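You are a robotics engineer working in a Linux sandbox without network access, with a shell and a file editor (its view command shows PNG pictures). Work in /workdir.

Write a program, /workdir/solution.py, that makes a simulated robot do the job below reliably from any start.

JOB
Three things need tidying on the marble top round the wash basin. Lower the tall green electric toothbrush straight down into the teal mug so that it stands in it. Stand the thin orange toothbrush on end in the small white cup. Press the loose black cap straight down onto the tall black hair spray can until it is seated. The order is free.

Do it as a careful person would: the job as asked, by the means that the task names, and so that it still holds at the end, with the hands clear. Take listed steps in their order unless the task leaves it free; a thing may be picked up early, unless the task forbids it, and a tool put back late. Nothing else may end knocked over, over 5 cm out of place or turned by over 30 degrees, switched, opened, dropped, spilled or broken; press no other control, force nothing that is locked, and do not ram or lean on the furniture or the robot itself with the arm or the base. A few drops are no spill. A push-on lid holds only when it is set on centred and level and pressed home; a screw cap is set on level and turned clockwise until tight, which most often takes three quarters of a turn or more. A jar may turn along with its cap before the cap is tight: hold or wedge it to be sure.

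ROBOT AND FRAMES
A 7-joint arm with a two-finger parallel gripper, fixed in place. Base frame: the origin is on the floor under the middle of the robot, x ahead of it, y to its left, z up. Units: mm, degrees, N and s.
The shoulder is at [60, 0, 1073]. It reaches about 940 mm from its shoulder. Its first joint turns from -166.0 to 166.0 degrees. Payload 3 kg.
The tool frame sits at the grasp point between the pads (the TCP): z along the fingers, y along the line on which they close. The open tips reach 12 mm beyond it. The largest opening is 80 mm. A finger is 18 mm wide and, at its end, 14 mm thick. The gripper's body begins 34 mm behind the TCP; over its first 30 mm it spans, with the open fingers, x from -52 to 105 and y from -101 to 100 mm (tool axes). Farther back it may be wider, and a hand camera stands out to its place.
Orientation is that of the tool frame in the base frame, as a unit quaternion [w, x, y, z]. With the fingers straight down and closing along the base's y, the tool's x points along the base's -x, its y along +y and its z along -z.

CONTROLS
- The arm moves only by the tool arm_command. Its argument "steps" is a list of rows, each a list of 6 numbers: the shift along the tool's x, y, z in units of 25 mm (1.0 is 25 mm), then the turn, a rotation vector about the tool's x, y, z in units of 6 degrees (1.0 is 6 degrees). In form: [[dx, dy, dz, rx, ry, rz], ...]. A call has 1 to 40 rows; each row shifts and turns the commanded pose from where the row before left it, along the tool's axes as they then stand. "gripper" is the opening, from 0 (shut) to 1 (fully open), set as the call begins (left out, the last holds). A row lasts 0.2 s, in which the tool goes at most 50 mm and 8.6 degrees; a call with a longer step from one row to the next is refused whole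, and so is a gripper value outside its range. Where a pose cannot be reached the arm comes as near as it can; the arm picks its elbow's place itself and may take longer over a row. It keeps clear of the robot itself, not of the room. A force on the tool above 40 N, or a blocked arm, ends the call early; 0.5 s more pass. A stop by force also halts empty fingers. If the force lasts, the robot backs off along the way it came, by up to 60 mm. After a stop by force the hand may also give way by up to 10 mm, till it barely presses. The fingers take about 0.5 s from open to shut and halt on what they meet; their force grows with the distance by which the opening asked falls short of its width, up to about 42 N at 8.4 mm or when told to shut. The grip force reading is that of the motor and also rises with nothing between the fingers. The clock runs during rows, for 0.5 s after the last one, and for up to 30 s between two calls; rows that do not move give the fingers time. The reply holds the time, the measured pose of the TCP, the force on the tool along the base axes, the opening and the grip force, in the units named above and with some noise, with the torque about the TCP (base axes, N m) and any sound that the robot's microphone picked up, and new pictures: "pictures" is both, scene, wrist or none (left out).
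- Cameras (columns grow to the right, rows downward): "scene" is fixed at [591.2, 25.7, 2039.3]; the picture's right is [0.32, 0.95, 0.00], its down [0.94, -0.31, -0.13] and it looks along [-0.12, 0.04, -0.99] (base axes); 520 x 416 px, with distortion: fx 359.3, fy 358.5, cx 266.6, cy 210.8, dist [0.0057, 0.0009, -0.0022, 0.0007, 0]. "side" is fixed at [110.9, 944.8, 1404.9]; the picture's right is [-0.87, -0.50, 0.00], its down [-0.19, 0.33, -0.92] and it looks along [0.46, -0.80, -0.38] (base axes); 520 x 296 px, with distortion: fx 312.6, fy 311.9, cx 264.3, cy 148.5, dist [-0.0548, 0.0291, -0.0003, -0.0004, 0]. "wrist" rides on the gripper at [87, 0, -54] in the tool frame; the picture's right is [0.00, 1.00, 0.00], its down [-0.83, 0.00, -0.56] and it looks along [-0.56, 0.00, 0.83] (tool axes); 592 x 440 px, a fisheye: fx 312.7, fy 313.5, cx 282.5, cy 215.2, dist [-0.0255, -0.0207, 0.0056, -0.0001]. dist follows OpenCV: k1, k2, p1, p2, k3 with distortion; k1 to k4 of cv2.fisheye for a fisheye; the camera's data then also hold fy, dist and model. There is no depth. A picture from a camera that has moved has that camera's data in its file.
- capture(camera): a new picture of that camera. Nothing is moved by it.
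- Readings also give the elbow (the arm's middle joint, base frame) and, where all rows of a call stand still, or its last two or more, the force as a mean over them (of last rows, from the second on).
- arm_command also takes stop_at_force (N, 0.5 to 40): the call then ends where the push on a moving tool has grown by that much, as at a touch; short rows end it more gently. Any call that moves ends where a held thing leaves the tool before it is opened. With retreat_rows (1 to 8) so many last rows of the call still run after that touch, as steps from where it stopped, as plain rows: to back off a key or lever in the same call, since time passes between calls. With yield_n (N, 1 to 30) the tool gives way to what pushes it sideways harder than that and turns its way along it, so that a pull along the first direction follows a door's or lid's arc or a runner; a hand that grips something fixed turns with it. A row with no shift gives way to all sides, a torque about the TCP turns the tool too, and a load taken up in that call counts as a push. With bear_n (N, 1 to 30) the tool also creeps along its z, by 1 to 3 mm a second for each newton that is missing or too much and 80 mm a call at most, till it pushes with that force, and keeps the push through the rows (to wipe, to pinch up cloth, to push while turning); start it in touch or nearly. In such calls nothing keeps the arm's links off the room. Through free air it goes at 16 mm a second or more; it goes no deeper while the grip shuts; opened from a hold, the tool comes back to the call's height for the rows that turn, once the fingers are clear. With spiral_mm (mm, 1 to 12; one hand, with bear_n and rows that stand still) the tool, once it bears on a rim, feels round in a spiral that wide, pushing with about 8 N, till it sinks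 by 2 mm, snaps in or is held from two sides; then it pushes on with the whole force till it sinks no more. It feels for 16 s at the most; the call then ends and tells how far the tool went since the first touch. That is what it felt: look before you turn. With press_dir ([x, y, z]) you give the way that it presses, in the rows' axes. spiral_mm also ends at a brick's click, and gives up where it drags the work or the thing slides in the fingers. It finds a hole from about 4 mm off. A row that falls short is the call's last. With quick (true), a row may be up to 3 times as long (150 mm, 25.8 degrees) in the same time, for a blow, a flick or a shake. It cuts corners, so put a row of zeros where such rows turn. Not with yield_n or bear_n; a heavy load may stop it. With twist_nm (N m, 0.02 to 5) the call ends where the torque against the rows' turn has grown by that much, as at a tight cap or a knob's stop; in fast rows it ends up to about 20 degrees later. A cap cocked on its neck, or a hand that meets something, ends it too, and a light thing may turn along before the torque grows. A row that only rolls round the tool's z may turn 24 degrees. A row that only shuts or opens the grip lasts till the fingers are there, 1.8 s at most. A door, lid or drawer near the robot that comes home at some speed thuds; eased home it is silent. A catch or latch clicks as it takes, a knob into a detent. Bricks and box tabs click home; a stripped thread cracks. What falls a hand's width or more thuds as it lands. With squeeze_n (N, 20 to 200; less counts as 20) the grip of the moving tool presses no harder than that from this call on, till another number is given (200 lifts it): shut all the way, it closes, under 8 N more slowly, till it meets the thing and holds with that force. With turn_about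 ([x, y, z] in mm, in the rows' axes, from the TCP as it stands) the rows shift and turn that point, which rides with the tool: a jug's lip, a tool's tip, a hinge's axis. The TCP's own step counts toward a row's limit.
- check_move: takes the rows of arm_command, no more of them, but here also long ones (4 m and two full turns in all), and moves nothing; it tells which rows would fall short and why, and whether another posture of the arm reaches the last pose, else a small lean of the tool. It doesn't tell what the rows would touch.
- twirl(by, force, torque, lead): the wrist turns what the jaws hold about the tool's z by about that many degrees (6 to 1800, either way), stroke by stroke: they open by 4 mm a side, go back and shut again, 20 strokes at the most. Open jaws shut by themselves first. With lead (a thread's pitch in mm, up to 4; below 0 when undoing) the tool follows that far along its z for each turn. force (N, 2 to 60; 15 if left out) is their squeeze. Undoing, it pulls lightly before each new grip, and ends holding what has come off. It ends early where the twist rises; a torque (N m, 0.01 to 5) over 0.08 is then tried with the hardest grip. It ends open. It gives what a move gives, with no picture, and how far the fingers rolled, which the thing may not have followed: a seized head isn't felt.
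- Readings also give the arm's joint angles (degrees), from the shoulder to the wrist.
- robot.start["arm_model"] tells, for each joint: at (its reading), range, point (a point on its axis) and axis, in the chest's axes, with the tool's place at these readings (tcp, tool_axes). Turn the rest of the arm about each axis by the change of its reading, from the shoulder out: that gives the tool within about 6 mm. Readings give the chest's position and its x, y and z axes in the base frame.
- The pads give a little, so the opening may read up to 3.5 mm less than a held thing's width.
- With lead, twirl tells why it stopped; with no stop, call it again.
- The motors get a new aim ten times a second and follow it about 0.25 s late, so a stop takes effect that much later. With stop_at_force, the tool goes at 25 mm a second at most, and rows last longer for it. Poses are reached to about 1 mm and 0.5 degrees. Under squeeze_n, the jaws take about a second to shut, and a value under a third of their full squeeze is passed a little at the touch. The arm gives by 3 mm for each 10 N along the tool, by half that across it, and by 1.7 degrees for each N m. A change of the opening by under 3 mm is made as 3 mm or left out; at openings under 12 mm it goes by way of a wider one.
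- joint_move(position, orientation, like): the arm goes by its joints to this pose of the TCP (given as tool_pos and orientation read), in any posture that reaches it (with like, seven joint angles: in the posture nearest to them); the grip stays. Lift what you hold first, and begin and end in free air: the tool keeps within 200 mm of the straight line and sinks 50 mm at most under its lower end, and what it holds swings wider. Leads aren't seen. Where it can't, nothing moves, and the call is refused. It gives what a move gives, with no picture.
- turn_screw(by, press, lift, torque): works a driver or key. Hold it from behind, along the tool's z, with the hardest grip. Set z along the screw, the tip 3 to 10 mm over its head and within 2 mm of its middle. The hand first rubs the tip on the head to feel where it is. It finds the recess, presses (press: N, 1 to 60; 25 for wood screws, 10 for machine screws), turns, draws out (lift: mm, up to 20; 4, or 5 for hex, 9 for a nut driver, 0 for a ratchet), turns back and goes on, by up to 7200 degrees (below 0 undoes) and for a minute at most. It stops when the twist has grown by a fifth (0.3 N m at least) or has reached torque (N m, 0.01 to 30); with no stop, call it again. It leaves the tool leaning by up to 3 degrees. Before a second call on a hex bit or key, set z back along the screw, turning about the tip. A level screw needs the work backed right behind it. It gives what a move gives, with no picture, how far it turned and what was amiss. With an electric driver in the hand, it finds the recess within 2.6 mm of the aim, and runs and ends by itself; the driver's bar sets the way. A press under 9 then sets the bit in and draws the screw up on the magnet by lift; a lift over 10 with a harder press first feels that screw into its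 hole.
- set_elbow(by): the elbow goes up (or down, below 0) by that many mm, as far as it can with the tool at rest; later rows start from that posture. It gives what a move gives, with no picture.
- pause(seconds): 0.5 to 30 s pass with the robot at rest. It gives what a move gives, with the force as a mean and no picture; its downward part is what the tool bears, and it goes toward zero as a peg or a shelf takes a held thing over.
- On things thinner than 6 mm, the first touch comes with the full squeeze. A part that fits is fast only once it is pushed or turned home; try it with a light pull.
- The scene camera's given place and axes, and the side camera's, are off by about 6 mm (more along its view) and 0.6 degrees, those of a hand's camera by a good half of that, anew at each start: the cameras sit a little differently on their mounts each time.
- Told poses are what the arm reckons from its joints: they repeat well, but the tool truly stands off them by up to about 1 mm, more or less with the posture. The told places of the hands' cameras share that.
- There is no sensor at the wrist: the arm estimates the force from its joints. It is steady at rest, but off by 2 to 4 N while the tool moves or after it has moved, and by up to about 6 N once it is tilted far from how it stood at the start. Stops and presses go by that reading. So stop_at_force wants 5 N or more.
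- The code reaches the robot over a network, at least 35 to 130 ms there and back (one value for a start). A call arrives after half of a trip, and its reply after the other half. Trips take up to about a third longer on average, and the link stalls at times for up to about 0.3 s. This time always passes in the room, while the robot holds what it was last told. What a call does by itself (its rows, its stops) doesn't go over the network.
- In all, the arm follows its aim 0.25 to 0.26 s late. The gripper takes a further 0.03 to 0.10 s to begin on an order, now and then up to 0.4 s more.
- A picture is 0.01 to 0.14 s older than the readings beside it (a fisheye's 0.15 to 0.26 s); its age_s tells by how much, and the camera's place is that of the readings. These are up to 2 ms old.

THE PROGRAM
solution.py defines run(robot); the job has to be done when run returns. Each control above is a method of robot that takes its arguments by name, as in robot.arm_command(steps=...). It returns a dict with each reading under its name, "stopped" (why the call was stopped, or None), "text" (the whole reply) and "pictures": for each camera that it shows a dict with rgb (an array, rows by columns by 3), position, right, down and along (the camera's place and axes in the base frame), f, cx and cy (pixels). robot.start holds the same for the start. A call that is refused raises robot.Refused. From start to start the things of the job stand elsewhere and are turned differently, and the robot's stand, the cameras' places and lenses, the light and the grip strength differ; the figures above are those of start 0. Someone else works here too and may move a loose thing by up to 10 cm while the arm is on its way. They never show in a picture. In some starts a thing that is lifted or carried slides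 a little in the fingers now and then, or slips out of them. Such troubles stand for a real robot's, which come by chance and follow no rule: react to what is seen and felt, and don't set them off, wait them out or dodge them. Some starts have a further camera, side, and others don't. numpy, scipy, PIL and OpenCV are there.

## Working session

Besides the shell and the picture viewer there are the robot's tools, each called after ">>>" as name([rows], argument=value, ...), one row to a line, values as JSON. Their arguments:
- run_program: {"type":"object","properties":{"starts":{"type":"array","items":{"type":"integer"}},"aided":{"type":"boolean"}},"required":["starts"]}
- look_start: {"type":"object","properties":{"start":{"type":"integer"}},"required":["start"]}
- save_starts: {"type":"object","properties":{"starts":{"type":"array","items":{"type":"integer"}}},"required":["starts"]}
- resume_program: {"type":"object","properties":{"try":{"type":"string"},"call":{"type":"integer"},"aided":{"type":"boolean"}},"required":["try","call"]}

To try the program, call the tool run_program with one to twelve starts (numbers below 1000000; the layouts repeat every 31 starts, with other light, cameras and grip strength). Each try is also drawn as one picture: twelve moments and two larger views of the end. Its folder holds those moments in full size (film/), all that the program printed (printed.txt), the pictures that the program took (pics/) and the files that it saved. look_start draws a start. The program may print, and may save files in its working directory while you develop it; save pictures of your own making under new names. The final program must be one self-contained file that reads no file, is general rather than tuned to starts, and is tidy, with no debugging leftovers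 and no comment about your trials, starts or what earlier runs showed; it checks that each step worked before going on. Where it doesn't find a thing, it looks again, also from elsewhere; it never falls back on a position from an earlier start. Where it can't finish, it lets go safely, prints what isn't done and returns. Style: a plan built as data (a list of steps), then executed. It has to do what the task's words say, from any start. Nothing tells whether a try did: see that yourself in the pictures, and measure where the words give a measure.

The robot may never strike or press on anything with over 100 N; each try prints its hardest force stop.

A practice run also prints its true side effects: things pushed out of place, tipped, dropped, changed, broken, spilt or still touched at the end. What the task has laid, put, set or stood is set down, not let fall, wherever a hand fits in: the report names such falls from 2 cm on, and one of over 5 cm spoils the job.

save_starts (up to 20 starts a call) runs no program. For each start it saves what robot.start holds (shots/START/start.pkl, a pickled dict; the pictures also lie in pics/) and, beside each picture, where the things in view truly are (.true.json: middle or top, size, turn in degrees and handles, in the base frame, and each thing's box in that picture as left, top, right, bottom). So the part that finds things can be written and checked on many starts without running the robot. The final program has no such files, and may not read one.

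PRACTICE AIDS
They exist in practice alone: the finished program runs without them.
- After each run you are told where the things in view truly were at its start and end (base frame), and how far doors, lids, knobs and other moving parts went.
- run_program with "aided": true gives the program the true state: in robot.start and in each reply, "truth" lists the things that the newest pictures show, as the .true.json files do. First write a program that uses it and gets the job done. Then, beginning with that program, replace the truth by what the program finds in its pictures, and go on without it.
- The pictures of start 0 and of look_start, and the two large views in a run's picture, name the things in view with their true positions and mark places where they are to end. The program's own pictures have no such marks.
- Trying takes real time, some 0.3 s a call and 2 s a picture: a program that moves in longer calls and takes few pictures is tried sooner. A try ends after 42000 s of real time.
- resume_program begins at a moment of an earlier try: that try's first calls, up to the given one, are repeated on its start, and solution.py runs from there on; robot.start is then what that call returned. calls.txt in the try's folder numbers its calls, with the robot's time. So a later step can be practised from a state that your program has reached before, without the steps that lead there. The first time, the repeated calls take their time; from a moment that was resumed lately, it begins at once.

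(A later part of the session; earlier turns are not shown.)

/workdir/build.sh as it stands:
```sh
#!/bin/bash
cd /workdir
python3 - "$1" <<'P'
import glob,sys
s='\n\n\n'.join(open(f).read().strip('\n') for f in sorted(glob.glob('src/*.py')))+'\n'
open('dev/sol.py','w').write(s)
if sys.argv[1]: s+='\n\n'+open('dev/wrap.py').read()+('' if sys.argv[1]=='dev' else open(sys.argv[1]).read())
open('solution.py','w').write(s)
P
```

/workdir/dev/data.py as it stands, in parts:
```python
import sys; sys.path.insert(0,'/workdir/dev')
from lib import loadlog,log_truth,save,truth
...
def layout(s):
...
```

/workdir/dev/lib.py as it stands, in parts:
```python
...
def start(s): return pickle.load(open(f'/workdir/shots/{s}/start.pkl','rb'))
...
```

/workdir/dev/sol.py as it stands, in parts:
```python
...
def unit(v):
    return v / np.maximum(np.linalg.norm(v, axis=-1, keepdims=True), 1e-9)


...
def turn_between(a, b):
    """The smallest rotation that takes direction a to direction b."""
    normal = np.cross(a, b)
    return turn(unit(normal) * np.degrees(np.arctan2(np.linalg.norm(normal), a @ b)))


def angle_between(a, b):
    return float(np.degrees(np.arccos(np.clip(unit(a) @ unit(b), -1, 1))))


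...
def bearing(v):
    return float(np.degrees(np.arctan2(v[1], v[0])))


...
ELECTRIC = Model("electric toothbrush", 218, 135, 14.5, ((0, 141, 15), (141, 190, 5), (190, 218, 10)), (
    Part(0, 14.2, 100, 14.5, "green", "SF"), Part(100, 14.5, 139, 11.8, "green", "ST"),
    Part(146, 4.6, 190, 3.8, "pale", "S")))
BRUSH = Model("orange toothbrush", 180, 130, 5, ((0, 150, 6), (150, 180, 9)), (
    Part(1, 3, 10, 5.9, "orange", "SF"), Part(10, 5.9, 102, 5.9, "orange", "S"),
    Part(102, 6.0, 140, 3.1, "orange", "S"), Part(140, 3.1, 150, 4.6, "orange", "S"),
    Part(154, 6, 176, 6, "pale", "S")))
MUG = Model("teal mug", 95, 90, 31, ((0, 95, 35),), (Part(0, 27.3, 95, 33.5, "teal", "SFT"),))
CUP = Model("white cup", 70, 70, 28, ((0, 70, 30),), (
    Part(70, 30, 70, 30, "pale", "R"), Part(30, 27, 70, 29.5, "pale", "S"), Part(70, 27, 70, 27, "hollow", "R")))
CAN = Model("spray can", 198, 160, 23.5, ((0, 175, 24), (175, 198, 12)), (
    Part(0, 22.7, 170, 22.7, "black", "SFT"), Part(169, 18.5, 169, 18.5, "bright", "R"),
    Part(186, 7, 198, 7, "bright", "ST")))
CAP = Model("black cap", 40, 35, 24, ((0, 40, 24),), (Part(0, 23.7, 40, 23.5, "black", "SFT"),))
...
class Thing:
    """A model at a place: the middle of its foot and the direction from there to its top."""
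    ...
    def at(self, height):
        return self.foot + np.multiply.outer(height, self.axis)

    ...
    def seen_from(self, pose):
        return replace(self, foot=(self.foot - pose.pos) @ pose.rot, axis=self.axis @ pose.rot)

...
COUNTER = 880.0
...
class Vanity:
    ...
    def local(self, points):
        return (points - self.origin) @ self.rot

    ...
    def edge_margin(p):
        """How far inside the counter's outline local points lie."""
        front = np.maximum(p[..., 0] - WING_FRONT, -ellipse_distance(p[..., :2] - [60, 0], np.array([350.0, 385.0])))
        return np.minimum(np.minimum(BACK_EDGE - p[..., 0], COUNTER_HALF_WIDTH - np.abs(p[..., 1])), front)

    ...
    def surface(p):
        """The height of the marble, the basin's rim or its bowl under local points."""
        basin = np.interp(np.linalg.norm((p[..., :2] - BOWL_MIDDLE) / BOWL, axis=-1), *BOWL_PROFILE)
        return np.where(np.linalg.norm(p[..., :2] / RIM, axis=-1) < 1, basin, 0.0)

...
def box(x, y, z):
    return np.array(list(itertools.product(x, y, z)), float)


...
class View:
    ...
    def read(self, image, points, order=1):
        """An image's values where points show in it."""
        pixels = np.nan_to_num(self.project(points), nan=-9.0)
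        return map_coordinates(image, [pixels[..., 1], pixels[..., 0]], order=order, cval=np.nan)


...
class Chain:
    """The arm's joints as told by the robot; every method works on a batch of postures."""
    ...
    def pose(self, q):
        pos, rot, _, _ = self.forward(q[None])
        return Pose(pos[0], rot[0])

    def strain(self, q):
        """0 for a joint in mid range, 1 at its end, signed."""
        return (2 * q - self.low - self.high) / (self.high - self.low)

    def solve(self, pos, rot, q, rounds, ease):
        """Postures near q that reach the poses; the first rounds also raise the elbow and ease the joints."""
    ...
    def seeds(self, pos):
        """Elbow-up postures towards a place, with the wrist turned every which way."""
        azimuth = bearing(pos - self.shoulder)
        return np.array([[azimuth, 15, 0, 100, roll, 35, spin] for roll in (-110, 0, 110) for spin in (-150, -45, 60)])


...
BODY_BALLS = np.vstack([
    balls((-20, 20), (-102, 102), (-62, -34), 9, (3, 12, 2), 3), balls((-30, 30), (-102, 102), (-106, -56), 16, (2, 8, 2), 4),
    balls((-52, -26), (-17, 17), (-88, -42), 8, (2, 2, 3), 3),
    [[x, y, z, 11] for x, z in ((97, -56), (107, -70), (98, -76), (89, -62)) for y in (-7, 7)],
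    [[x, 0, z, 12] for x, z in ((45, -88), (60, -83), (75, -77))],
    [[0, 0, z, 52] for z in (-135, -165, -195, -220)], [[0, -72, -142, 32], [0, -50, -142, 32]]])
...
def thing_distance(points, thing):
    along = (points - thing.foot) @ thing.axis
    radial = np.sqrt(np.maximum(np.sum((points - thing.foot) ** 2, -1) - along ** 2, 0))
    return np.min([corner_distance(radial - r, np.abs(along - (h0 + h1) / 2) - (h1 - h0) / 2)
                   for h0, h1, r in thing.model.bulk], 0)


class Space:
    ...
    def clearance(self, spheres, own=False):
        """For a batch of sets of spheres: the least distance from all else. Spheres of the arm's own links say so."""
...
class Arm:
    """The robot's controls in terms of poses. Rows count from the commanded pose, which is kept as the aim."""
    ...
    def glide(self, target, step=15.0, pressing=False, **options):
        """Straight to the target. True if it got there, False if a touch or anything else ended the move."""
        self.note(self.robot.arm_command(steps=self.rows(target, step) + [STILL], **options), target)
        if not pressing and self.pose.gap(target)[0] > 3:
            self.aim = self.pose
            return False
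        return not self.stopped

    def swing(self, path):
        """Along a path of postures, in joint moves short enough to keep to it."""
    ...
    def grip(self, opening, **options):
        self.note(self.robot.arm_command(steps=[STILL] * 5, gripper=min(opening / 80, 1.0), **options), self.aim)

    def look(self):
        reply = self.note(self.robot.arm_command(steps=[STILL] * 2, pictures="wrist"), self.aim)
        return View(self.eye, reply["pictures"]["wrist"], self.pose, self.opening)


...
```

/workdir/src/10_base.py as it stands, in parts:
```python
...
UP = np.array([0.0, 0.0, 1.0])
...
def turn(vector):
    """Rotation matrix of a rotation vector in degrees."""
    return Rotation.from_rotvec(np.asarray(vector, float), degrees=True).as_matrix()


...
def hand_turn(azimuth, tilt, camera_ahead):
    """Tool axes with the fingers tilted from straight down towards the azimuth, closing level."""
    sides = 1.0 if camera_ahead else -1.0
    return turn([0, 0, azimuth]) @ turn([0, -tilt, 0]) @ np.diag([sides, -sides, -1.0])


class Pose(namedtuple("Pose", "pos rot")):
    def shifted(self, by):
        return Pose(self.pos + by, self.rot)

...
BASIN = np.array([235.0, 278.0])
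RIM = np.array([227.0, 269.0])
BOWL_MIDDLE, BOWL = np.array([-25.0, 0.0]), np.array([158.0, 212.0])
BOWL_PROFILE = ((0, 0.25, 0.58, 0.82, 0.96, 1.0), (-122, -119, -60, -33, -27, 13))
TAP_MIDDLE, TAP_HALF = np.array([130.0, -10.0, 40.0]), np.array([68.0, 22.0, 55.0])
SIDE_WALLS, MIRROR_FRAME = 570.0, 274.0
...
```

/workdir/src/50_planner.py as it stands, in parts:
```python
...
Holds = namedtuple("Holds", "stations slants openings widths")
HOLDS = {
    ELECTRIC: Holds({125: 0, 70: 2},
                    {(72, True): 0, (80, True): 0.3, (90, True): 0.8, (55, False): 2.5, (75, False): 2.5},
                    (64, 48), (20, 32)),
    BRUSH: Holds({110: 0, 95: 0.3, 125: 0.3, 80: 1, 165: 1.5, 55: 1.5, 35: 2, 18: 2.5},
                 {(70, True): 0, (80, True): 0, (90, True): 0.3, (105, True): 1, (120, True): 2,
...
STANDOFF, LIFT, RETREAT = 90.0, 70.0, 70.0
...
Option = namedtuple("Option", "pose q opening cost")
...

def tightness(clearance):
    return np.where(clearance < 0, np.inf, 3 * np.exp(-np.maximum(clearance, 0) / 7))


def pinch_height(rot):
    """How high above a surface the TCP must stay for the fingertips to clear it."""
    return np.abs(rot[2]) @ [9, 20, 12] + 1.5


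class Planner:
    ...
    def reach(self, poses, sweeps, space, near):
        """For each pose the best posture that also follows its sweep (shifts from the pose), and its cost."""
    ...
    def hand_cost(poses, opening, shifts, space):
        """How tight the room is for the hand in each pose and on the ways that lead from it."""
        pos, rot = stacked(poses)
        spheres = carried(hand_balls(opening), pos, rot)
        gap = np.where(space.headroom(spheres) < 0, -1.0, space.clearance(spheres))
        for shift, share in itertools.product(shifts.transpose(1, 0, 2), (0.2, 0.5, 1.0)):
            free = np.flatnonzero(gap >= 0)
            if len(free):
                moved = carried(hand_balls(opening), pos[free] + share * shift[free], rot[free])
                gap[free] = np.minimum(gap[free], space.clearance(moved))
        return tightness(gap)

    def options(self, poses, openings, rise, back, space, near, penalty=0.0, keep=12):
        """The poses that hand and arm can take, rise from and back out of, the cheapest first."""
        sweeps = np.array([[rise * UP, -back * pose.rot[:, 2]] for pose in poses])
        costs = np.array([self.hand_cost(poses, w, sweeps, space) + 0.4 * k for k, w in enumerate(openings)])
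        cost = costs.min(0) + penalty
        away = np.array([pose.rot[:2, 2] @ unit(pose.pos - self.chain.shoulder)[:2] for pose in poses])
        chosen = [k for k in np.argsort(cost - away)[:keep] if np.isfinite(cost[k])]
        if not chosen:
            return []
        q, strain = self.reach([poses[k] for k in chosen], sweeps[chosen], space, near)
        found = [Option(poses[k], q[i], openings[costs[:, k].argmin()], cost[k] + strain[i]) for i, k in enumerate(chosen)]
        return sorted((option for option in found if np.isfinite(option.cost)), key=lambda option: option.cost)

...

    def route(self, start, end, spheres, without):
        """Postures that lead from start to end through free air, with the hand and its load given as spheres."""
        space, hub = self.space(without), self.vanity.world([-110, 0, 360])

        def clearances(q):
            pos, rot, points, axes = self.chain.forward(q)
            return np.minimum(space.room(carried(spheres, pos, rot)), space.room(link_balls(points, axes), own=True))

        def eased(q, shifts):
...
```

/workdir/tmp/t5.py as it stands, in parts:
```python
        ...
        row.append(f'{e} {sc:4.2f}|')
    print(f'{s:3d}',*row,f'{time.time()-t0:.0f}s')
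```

```bash
cd /workdir; sed -i "s/V=Vanity(\*(np.array(T\['basin tap lever'\].*/V=Vanity(556,155,0)/" dev/t_probe.py; ./build.sh dev/t_probe.py; wc -l src/*.py
```

```text
  192 src/10_base.py
  104 src/20_camera.py
   93 src/25_room.py
  135 src/30_vision.py
   56 src/40_chain.py
   91 src/45_space.py
  192 src/50_planner.py
   55 src/60_arm.py
  918 total
```

>>> run_program(starts=[23], aided=true)

```text
start 23: the program ran to its end; ended at 252 s after 103 calls; force stops 1, the hardest at 40 N; side effects: none; picture: runs/009_start23/film.png
truly, at the start (base frame, mm): electric toothbrush middle [557.0, 510.0, 989.0], turned 124.0 degrees; toothbrush middle [595.0, 605.0, 889.0], turned -174.0 degrees; rinsing cup top [630.0, 538.0, 884.0], turned 180.0 degrees; hair spray can middle [727.0, -145.0, 979.0], turned -94.0 degrees
truly, at the end (base frame, mm): electric toothbrush middle [557.0, 512.0, 989.0], turned 124.0 degrees; tooth mug top [730.0, 533.0, 884.0], turned 180.0 degrees; toothbrush middle [595.0, 605.0, 889.0], turned -174.0 degrees; rinsing cup top [630.0, 538.0, 884.0], turned 180.0 degrees; hair spray can middle [727.0, -145.0, 979.0], turned -94.0 degrees; basin tap lever middle [716.0, 145.0, 957.0], turned to -0.0 degrees (shut 0.0, open 28.0); soap dispenser pump middle [789.0, -49.0, 1057.0], slid to -0.0 (shut 0.0, open 14.0); soap dispenser middle [798.0, -54.0, 956.0], turned -120.0 degrees; basin plug middle [573.0, 155.0, 755.0], turned -180.0 degrees; mini rose water bottle cap middle [815.0, -130.0, 957.0], turned -110.0 degrees
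truly, parts that move: shower gel flip cap turns from 0 (shut) to 130 (open) degrees: -0 at the start, -0 to -0 on the way, -0 at the end; shower wall-side door turns from 0 (shut) to 36 (open) degrees: 31 at the start, 31 to 31 on the way, 31 at the end; shampoo flip cap turns from 0 (shut) to 130 (open) degrees: -0 at the start, -0 to -0 on the way, -0 at the end; soap dispenser pump slides from 0 (shut) to 14 (open) mm: -0 at the start, -0 to -0 on the way, -0 at the end; basin tap lever turns from 0 (shut) to 28 (open) degrees: -0 at the start, -0 to -0 on the way, -0 at the end; vanity first door turns from 0 (shut) to 88 (open) degrees: 0 at the start, 0 to 0 on the way, 0 at the end; vanity second door turns from 0 (shut) to 88 (open) degrees: 0 at the start, 0 to 0 on the way, 0 at the end; vanity centre door turns from 0 (shut) to 88 (open) degrees: 0 at the start, 0 to 0 on the way, 0 at the end
hanged by as much as was ask heard=None F=[0.7, 1.4, -0.8] at [736.1, 333.8, 894.8]
   #58 arm_command stop=stopped in row 10: the force on the tool changed by as much as was ask heard=None F=[0.8, -1.5, -1.1] at [736.1, 333.8, 900.6]
   #62 arm_command stop=stopped in row 17: the force on the tool changed by as much as was ask heard=None F=[-1.6, -0.2, 0.0] at [715.7, 319.6, 905.3]
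rim 50 [-8.9, -8.9] top 25.3
   #68 arm_command stop=stopped in row 12: the force on the tool changed by as much as was ask heard=None F=[-2.6, -1.1, -2.0] at [456.5, 406.3, 895.2]
   #71 arm_command stop=stopped in row 12: the force on the tool changed by as much as was ask heard=None F=[-0.4, 0.2, 0.2] at [456.8, 406.2, 900.4]
   #75 arm_command stop=stopped in row 16: the force on the tool changed by as much as was ask heard=None F=[0.7, 0.2, 0.2] at [468.7, 385.2, 905.2]
rim -25 [-9.5, -9.7] top 25.3
   #80 arm_command stop=stopped in row 29: the force on the tool changed by as much as was ask heard=None F=[-0.2, 1.2, -0.3] at [555.2, 254.3, 798.3]
bowl 0 100 [ -0.8  99.3 -93.7] [-0.2  1.2 -0.3]
   #83 arm_command stop=stopped in row 9: the force on the tool passed its limit at 40 N (the  heard=None F=[-0.3, -0.3, -0.7] at [556.5, 157.6, 904.3]
bowl 0 0 [ 0.5  2.6 12.3] [-0.3 -0.3 -0.7]
   #86 arm_command stop=stopped in row 34: the force on the tool changed by as much as was ask heard=None F=[-1.8, -0.6, 0.0] at [506.5, 154.2, 770.5]
bowl -50 0 [ -49.5   -0.8 -121.5] [-1.8 -0.6  0. ]
   #89 arm_command stop=stopped in row 20: the force on the tool changed by as much as was ask heard=None F=[-0.1, -1.2, 0.0] at [455.6, 155.5, 842.8]
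bowl -100 0 [-100.4    0.5  -49.2] [-0.1 -1.2  0. ]
   #92 arm_command stop=stopped in row 21: the force on the tool changed by as much as was ask heard=None F=[-0.2, -1.4, -0.4] at [415.9, 154.8, 840.7]
bowl -140 0 [-140.1   -0.2  -51.3] [-0.2 -1.4 -0.4]
   #95 arm_command stop=stopped in row 7: the force on the tool changed by as much as was aske heard=None F=[-0.8, 1.0, 0.2] at [597.0, 214.2, 914.8]
bowl 40 60 [41.  59.2 22.8] [-0.8  1.   0.2]
   #98 arm_command stop=stopped in row 7: the force on the tool changed by as much as was aske heard=None F=[-1.3, 0.0, -0.1] at [635.0, 224.7, 914.3]
bowl 80 70 [79.  69.7 22.3] [-1.3  0.  -0.1]
   #101 arm_command stop=stopped in row 27: the force on the tool changed by as much as was ask heard=None F=[-0.4, -0.4, 0.4] at [497.0, 254.5, 805.4]
bowl -60 100 [-59.   99.5 -86.6] [-0.4 -0.4  0.4]
cpu 0 s
```

```bash
cd /workdir; grep -v "^   #" runs/009_start23/printed.txt; grep "#8[0-4]\|#9[58]" runs/009_start23/printed.txt; sed -n 80,86p runs/009_start23/calls.txt | cut -c1-300; python3 - <<'E'
import pickle
log=pickle.load(open('/workdir/runs/009_start23/log.pkl','rb'))
for i in (83,95): print(log[i][2]['text'][:500])
E
```

```text
flat 12.4
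roll10 14.4
roll20 16.3
roll30 28.4
pitch20 14.8
pitch40 15.2
rim 0 [-12.2, -11.9] top 25.5
rim 25 [-10.5, -10.4] top 25.6
rim 50 [-8.9, -8.9] top 25.3
rim -25 [-9.5, -9.7] top 25.3
bowl 0 100 [ -0.8  99.3 -93.7] [-0.2  1.2 -0.3]
bowl 0 0 [ 0.5  2.6 12.3] [-0.3 -0.3 -0.7]
bowl -50 0 [ -49.5   -0.8 -121.5] [-1.8 -0.6  0. ]
bowl -100 0 [-100.4    0.5  -49.2] [-0.1 -1.2  0. ]
bowl -140 0 [-140.1   -0.2  -51.3] [-0.2 -1.4 -0.4]
bowl 40 60 [41.  59.2 22.8] [-0.8  1.   0.2]
bowl 80 70 [79.  69.7 22.3] [-1.3  0.  -0.1]
bowl -60 100 [-59.   99.5 -86.6] [-0.4 -0.4  0.4]
cpu 0 s
   #80 arm_command stop=stopped in row 29: the force on the tool changed by as much as was ask heard=None F=[-0.2, 1.2, -0.3] at [555.2, 254.3, 798.3]
   #83 arm_command stop=stopped in row 9: the force on the tool passed its limit at 40 N (the  heard=None F=[-0.3, -0.3, -0.7] at [556.5, 157.6, 904.3]
   #95 arm_command stop=stopped in row 7: the force on the tool changed by as much as was aske heard=None F=[-0.8, 1.0, 0.2] at [597.0, 214.2, 914.8]
   #98 arm_command stop=stopped in row 7: the force on the tool changed by as much as was aske heard=None F=[-1.3, 0.0, -0.1] at [635.0, 224.7, 914.3]
80 192.7 s arm_command
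81 195.0 s arm_command
82 196.9 s arm_command
83 199.2 s arm_command
84 200.4 s arm_command
85 201.7 s arm_command
86 209.4 s arm_command
time_s: 199.2
tool_pos: [556.5, 157.6, 904.3]
orientation: [-0.002, 0.002, 1.0, -0.007]
ft_force: [-0.3, -0.3, -0.7]
moment: [-0.01, 0.05, 0.0]
grip_width: 0.0
gripper_force: 0.0
joint angles: [11.5, 10.4, 6.2, 132.7, -3.0, 37.5, 20.2]
elbow: [192.8, 35.9, 1369.1]
joints allow a turn about the tool's z of: [100.0, -260.0]
chest position: [-0.1, -0.1, 1073.1]
chest axes: [[1.0, 0.0, 0.0], [0.0, 1.0, 0.0], [0.0, 0.0, 1.0]]
stops so far: 1, the hardest at 40 N
stopped in row 9: the force on the too
time_s: 232.5
tool_pos: [597.0, 214.2, 914.8]
orientation: [0.002, 0.003, 1.0, -0.003]
ft_force: [-0.8, 1.0, 0.2]
moment: [-0.12, 0.06, 0.01]
grip_width: 0.0
gripper_force: 0.1
joint angles: [12.8, 17.2, 9.1, 120.9, -4.5, 42.2, 25.3]
elbow: [224.0, 51.0, 1351.2]
joints allow a turn about the tool's z of: [100.0, -270.0]
chest position: [-0.1, -0.1, 1073.1]
chest axes: [[1.0, 0.0, 0.0], [0.0, 1.0, 0.0], [0.0, 0.0, 1.0]]
stops so far: 1, the hardest at 40 N
stopped in row 7: the force on the tool 
```

```bash
cd /workdir; python3 - <<'E'
s=open('/workdir/src/10_base.py').read()
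s=s.replace('RIM = np.array([227.0, 269.0])','RIM = np.array([227.0, 267.0])')
s=s.replace('BOWL_PROFILE = ((0, 0.25, 0.58, 0.82, 0.96, 1.0), (-122, -119, -60, -33, -27, 13))','BOWL_PROFILE = ((0, 0.25, 0.5, 0.75, 0.9, 1.0), (-122, -119, -103, -70, -35, 13))')
s=s.replace('np.array([130.0, -10.0, 40.0]), np.array([68.0, 22.0, 55.0])','np.array([120.0, -10.0, 40.0]), np.array([80.0, 22.0, 55.0])')
open('/workdir/src/10_base.py','w').write(s)
E
cat > dev/t_drag.py <<'E'
def _run(robot):
    np.set_printoptions(precision=1,suppress=True)
    arm=Arm(robot);ch=arm.chain
    def jump(pose):
        q,ok=ch.solve(pose.pos[None],pose.rot[None],np.vstack([arm.q,ch.seeds(pose.pos)]),50,40)
        c=np.abs(q-arm.q).max(1)/200+(ch.strain(q)**6).sum(1)+1e3*~ok;arm.swing([q[c.argmin()]])
    def brush():
        arm.look();t=[t for t in robot.log[-1][2]['truth'] if t['name']=='toothbrush']
        print(t and (t[0]['centre'],t[0]['yaw'],t[0]['size'],t[0]['tilt']));return np.array(t[0]['centre']),t[0]['yaw']
    jump(Pose(np.array([330,0,1350.]),hand_turn(0,0,False)));c,yaw=brush();arm.grip(0)
    R=hand_turn(90,0,False);jump(Pose(np.array([c[0],c[1],1130]),R))
    for d,dyaw,depth in (([-60,10],0,1.5),([-30,15],0,1),([0,0],15,1.5),([0,-15],0,2)):
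        R=hand_turn(yaw%360-90,0,False)
        arm.glide(Pose(np.array([c[0],c[1],980]),R));c,yaw=brush();R=hand_turn(yaw%360-90,0,False)
        arm.glide(Pose(np.array([c[0],c[1],912]),R));arm.glide(Pose(np.array([c[0],c[1],895]),R),1.5,stop_at_force=6)
        p=arm.pose.shifted(-depth*UP);arm.glide(p,pressing=True);print('press',arm.pose.pos,arm.force)
        arm.glide(Pose(p.pos+[*d,0],turn([0,0,dyaw])@R),4,pressing=True);print('moved',d,dyaw,arm.pose.pos,arm.force)
        arm.glide(arm.aim.shifted(80*UP));c,yaw=brush()
E
./build.sh dev/t_drag.py
```

```text
(no output)
```

>>> run_program(starts=[8], aided=true)

```text
start 8: the program ran to its end; ended at 65 s after 38 calls; force stops 0; side effects: none; picture: runs/010_start8/film.png
truly, at the start (base frame, mm): electric toothbrush middle [560.0, 569.0, 989.0], turned -38.0 degrees; tooth mug top [730.0, 522.0, 884.0], turned 180.0 degrees; toothbrush middle [630.0, 428.0, 889.0], turned 180.0 degrees; rinsing cup top [630.0, 527.0, 884.0], turned 180.0 degrees; hair spray can middle [671.0, -123.0, 979.0], turned 65.0 degrees
truly, at the end (base frame, mm): electric toothbrush middle [560.0, 569.0, 989.0], turned -38.0 degrees; tooth mug top [730.0, 522.0, 884.0], turned 180.0 degrees; toothbrush middle [551.0, 436.0, 889.0], turned 180.0 degrees; rinsing cup top [630.0, 527.0, 884.0], turned 180.0 degrees; hair spray can middle [671.0, -123.0, 979.0], turned 65.0 degrees; electric toothbrush button middle [550.0, 556.0, 980.0], slid to -0.0 (shut 0.0, open 2.0); rinsing cup middle [630.0, 527.0, 915.0], turned 180.0 degrees; tooth mug middle [730.0, 522.0, 928.0], turned 180.0 degrees; basin tap lever middle [716.0, 145.0, 957.0], turned to -0.0 degrees (shut 0.0, open 28.0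); basin plug middle [573.0, 155.0, 755.0], turned 180.0 degrees
truly, parts that move: basin tap lever turns from 0 (shut) to 28 (open) degrees: -0 at the start, -0 to -0 on the way, -0 at the end; soap dispenser pump slides from 0 (shut) to 14 (open) mm: -0 at the start, -0 to -0 on the way, -0 at the end; electric toothbrush button slides from 0 (shut) to 2 (open) mm: -0 at the start, -0 to -0 on the way, -0 at the end; vanity first door turns from 0 (shut) to 88 (open) degrees: 0 at the start, 0 to 0 on the way, 0 at the end; vanity second door turns from 0 (shut) to 88 (open) degrees: 0 at the start, 0 to 0 on the way, 0 at the end
([630.0, 428.0, 889.0], 180.0, [180.0, 13.0, 18.0], 0)
([630.0, 428.0, 889.0], 180.0, [180.0, 13.0, 18.0], 0)
   #10 arm_command stop=stopped in row 10: the force on the tool changed by as much as was ask heard=None F=[-0.3, 0.9, -0.8] at [629.9, 428.9, 902.5]
press [630.  429.  902.4] [-1.6  0.4  2.3]
moved [-60, 10] 0 [569.8 438.9 902.4] [ 1.5 -0.1  2.8]
([574.0, 438.0, 889.0], 180.0, [180.0, 13.0, 18.0], 0)
([574.0, 438.0, 889.0], 180.0, [180.0, 13.0, 18.0], 0)
   #18 arm_command stop=stopped in row 10: the force on the tool changed by as much as was ask heard=None F=[-0.6, 1.2, -0.9] at [573.9, 437.8, 902.6]
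press [573.9 437.9 902.5] [-0.7  1.2  1. ]
moved [-30, 15] 0 [544.1 453.6 902.1] [ 1.1 -0.7  1.8]
([551.0, 451.0, 889.0], 180.0, [180.0, 13.0, 18.0], 0)
([551.0, 451.0, 889.0], 180.0, [180.0, 13.0, 18.0], 0)
   #26 arm_command stop=stopped in row 11: the force on the tool changed by as much as was ask heard=None F=[-0.8, 0.6, -1.2] at [551.1, 451.9, 902.4]
press [551.2 451.9 902.3] [-0.3  0.9  0.9]
moved [0, 0] 15 [550.3 451.3 902.3] [-2.2  0.6  4.2]
([551.0, 451.0, 889.0], -180.0, [180.0, 13.0, 18.0], 0)
([551.0, 451.0, 889.0], -180.0, [180.0, 13.0, 18.0], 0)
   #34 arm_command stop=stopped in row 11: the force on the tool changed by as much as was ask heard=None F=[-0.6, 0.0, -1.0] at [550.6, 450.8, 902.4]
press [550.6 450.8 902.3] [-1.1 -0.6  2.7]
moved [0, -15] 0 [550.5 436.3 902.3] [-0.4  2.3  1.9]
([551.0, 436.0, 889.0], 180.0, [180.0, 13.0, 18.0], 0)
cpu 0 s
```

```bash
cd /workdir
python3 - <<'E'
s=open('/workdir/src/50_planner.py').read()
a=s.index('    def options(');b=s.index('    def route(')
s=s[:a]+'''    def options(self, poses, sweeps, openings, space, near, penalty=0.0):
        """The poses that hand and arm can take and sweep from, the cheapest first."""
        costs = np.array([self.hand_cost(poses, w, sweeps, space) + 0.4 * k for k, w in enumerate(openings)])
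        cost = costs.min(0) + penalty
        away = np.array([pose.rot[:2, 2] @ unit((pose.pos - self.chain.shoulder)[:2]) for pose in poses])
        chosen = [k for k in np.argsort(cost - away)[:14] if np.isfinite(cost[k])]
        if not chosen:
            return []
        q, strain = self.reach([poses[k] for k in chosen], sweeps[chosen], space, near)
        found = [Option(poses[k], q[i], openings[costs[:, k].argmin()], cost[k] + strain[i]) for i, k in enumerate(chosen)]
        return sorted((option for option in found if np.isfinite(option.cost)), key=lambda option: option.cost)

    def grasps(self, thing):
        """For each hold, the least penalised first: its penalty and the poses round the thing that take it."""
        holds, frame = HOLDS[thing.model], turn_between(UP, thing.axis)
        if abs(thing.axis[2]) > 0.7:
            rolls = np.arange(0, 360, 12.0)
        else:
            rolls = bearing(-UP @ frame) + np.array([0.0] if thing.model is BRUSH else [0.0, -18, 18])
        for penalty, station, slant in sorted((a + b, s, slant) for s, a in holds.stations.items()
                                              for slant, b in holds.slants.items()):
            middle = thing.at(station)
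            floor = COUNTER + self.vanity.surface(self.vanity.local(middle))
            rots = [frame @ hand_turn(roll, *slant) for roll in rolls]
            poses = [Pose(np.append(middle[:2], max(middle[2], floor + pinch_height(rot))), rot) for rot in rots]
            if np.all(thing_distance(BODY_BALLS[:, :3], thing.seen_from(poses[0])) > BODY_BALLS[:, 3]):
                yield penalty, poses

    def places(self, hold, goal, hover, near):
        """Options for bringing a held thing down to the goal from so high above it."""
        level = turn_between(hold.axis, goal.axis)
        poses = [setting(hold, goal, turn(goal.axis * roll) @ level) for roll in np.arange(0, 360, 10.0)]
        space = self.space(without=[hold.model] + ([CAN] if hold.model is CAP else []))
        return self.options(poses, sweeps_of(poses, hover, RETREAT), HOLDS[hold.model].openings, space, near)

    def transfer(self, thing, goal, hover, near, limit=16.0):
        """The cheapest pick from which the thing can be brought to the goal, with the cost of both, or None."""
        best, space = None, self.space(without=[thing.model])
        for penalty, poses in self.grasps(thing):
            if penalty + 1.5 > limit:
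                break
            picks = self.options(poses, sweeps_of(poses, LIFT, STANDOFF), HOLDS[thing.model].openings, space, near, penalty)
            if picks and picks[0].cost + 0.5 < limit:
                places = self.places(thing.seen_from(picks[0].pose), goal, hover, picks[0].q)
                for pick, place in itertools.product(picks[:5], places[:5]):
                    cost = pick.cost + place.cost + np.abs(pick.q - place.q).max() / 200
                    if cost < limit:
                        limit, best = cost, pick._replace(cost=cost)
        return best

    def slides(self, thing):
        """Shifts along the marble that are open to a lying thing and give the hand room, the likeliest first."""
        space, shifts = self.space(without=[thing.model]), box(*[np.arange(-260, 261, 13.0)] * 2, [0])
        line = thing.at(np.linspace(0, thing.model.height, 13))
        shifts = shifts[self.vanity.edge_margin(self.vanity.local(line[2:-2] + shifts[:, None])).min(1) > 10]
        body = np.column_stack([line, np.full(len(line), thing.model.bulk[0][2])])
        least = min(space.clearance(body[None])[0] - 0.5, 4)
        for share in np.linspace(0.1, 1, 10):
            shifts = shifts[space.clearance(body + np.pad(share * shifts, ((0, 0), (0, 1)))[:, None]) > least]
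        cost = np.full(len(shifts), np.inf)
        for penalty, poses in itertools.islice(self.grasps(thing), 12):
            moved = [poses[0].shifted(shift) for shift in shifts]
            opening = HOLDS[thing.model].openings[0]
            cost = np.minimum(cost, penalty + self.hand_cost(moved, opening, sweeps_of(moved, LIFT, STANDOFF), space))
        cost += np.linalg.norm(shifts, axis=1) / 200
        chosen = []
        for k in np.argsort(cost):
            if np.isfinite(cost[k]) and all(np.linalg.norm(shifts[k] - other) > 30 for other in chosen):
                chosen.append(shifts[k])
        return chosen[:8]

    def drag(self, thing, goal, hover, near, limit):
        """A fingertip's press on a lying thing and the shift after which it can be taken well, or None."""
        best, space = None, self.space(without=[thing.model])
        ways = [(s, hand_turn(azimuth, tilt, False)) for s in (80, 55, 100) for tilt in (0, 15, 28)
                for azimuth in np.arange(0, 360, 15.0)]
        poses = [Pose(thing.at(s) + thing.model.rest_height * UP - rot @ [9 * (rot[2, 0] < -0.1), 0, 12], rot)
                 for s, rot in ways]
        penalty = np.array([abs(s - 80) / 40 - rot[2, 0] for s, rot in ways])
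        for shift in self.slides(thing):
            fare = 2 + np.linalg.norm(shift) / 200
            after = self.transfer(replace(thing, foot=thing.foot + shift), goal, hover, near, limit - fare)
            if after:
                sweeps = np.array([[STANDOFF * UP, shift, shift + STANDOFF * UP]] * len(poses))
                for press in self.options(poses, sweeps, (0,), space, near, penalty)[:1]:
                    if fare + after.cost + press.cost / 2 < limit:
                        limit, best = fare + after.cost + press.cost / 2, (press, shift)
        return best

'''+s[b:]
s=s.replace('''def tightness(''','''def sweeps_of(poses, rise, back):
    """For each pose, the shifts that lead straight up from it and back along the fingers."""
    return np.array([[rise * UP, -back * pose.rot[:, 2]] for pose in poses])


def setting(hold, goal, like):
    """The pose that puts a held thing at the goal, with the hand turned as nearly as can be like the given axes."""
    rot = turn_between(like @ hold.axis, goal.axis) @ like
    return Pose(goal.foot - rot @ hold.foot, rot)


def tightness(''')
s=s.replace('Holds({125: 0, 70: 2},','Holds({125: 0},')
s=s.replace('{110: 0, 95: 0.3, 125: 0.3, 80: 1, 165: 1.5, 55: 1.5, 35: 2, 18: 2.5}','{108: 0, 95: 0.2, 120: 0.4, 82: 1}')
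s=s.replace('(0.2, 0.5, 1.0)','(0.15, 0.35, 0.6, 0.8, 1.0)')
open('/workdir/src/50_planner.py','w').write(s)
E
./build.sh; cat > tmp/p1.py <<'E'
import sys,time; sys.path.insert(0,'/workdir/dev')
from data import *
def desc(pick,th):
    if pick is None: return '-'*22
    h=th.seen_from(pick.pose)
    return f's{-h.foot@h.axis:3.0f} t{angle_between(-h.axis,UP):3.0f}{"A" if h.axis[0]>0 else "B"} w{pick.opening} c{pick.cost:4.1f}'
for s in range(31):
    L=layout(s)
    if L is None: continue
    van,th=L;st=lib.start(s);ch=Chain(st);P=Planner(ch,van,th);q=np.array([0,-30,0,110,0,90,0.]);row=[];t0=time.time()
    for m,tg,h,hov in ((ELECTRIC,MUG,4,116),(BRUSH,CUP,4,91),(CAP,CAN,170,50)):
        if m not in th or tg not in th: row.append('?'*22);continue
        goal=Thing(m,th[tg].at(h),UP);o=P.transfer(th[m],goal,hov,q);row.append(desc(o,th[m]))
        if m is BRUSH and (o is None or o.cost>4):
            d=P.drag(th[m],goal,hov,q,o.cost if o else 20)
            if d: b=replace(th[m],foot=th[m].foot+d[1]);row[-1]+=f' drag {(d[1]@van.rot)[:2].round()} press{d[0].cost:.1f} tilt{angle_between(d[0].pose.rot[:,2],-UP):.0f} -> '+desc(P.transfer(b,goal,hov,q),b)
        th[m]=goal
    print(f'{s:2d}',' | '.join(row),f'{time.time()-t0:.0f}s',flush=True)
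E
python3 tmp/p1.py
```

```text
 0 s125 t 72A w64 c 1.2 | s 95 t 80A w32 c 2.2 | s 25 t 22B w78 c 1.0 1s
 1 s125 t 72A w64 c 1.3 | ---------------------- drag [-91. -13.] press0.3 tilt0 -> s108 t 70A w32 c 1.9 | s 25 t 22B w78 c 1.1 3s
 2 s125 t 72A w64 c 1.4 | s 95 t 90A w32 c 2.9 | s 25 t 22B w78 c 1.0 1s
 3 s125 t 72A w64 c 1.3 | ---------------------- drag [ 13. -52.] press1.6 tilt15 -> s108 t 80A w32 c 1.3 | s 25 t 22B w78 c 1.0 2s
 4 s125 t 72A w64 c 1.4 | s108 t 70A w32 c 1.7 | s 25 t 22B w78 c 1.0 0s
 6 s125 t 72A w64 c 1.4 | s 95 t 90A w32 c 3.0 | s 25 t 28B w78 c 4.2 1s
 7 s125 t 72A w64 c 1.0 | ---------------------- drag [-64.   9.] press1.9 tilt15 -> s 95 t105A w32 c 9.0 | s 25 t 22B w78 c 1.5 2s
 8 s125 t 72A w64 c 1.0 | ---------------------- drag [-156.   26.] press0.9 tilt15 -> s108 t 80A w32 c 1.5 | s 25 t 40A w78 c 5.5 2s
 9 s125 t 72A w64 c 1.4 | ---------------------- drag [-26. -39.] press0.9 tilt15 -> s108 t 70A w32 c 2.4 | s 25 t 22B w78 c 1.2 5s
12 s125 t 72A w64 c 1.1 | s 95 t105A w32 c 6.6 drag [-169.   26.] press0.3 tilt0 -> s108 t 80A w32 c 1.7 | s 25 t 22B w78 c 1.2 4s
13 s125 t 72A w64 c 1.1 | ---------------------- drag [ 26. -52.] press2.1 tilt15 -> s108 t 80A w32 c 1.7 | s 25 t 22B w78 c 0.9 3s
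14 s125 t 72A w64 c 1.3 | ---------------------- drag [-91.  13.] press0.8 tilt15 -> s108 t 70A w32 c 1.3 | s 25 t 22B w78 c 1.8 2s
15 s125 t 72A w64 c 1.3 | ---------------------- drag [-208.   13.] press0.8 tilt15 -> s108 t 70A w32 c 1.9 | s 25 t 28B w78 c 4.0 6s
16 s125 t 72A w64 c 1.2 | ---------------------- drag [-147.   -0.] press1.5 tilt15 -> s108 t 80A w32 c 1.7 | s 25 t 22B w78 c 1.7 3s
17 s125 t 72A w64 c 1.0 | s108 t 70A w32 c 1.5 | s 25 t 22B w78 c 0.9 0s
19 s125 t 72A w64 c 1.0 | ---------------------- drag [-234.   26.] press1.4 tilt15 -> s108 t 80A w32 c 1.7 | s 25 t 28B w78 c 4.7 4s
20 s125 t 72A w64 c 1.3 | s120 t 50B w32 c 4.6 | s 25 t 28B w78 c 4.6 3s
22 s125 t 72A w64 c 1.3 | s108 t105A w32 c 7.9 drag [-52.   0.] press1.1 tilt15 -> s108 t 80A w32 c 1.2 | s 25 t 22B w78 c 1.1 2s
23 s125 t 72A w64 c 1.0 | s120 t 70A w32 c 1.9 | s 25 t 22B w78 c 0.7 1s
24 s125 t 72A w64 c 1.0 | s108 t 80A w32 c 1.8 | s 25 t 22B w78 c 0.8 1s
26 s125 t 72A w64 c 1.3 | s120 t 50B w21 c 7.0 drag [-91.  39.] press1.0 tilt15 -> s108 t 80A w32 c 1.3 | s 25 t 22B w78 c 1.1 2s
27 s125 t 72A w64 c 1.0 | s 82 t 90A w32 c 7.5 drag [  9. -46.] press2.0 tilt15 -> s108 t 80A w32 c 1.5 | s 25 t 28B w78 c 4.0 4s
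```

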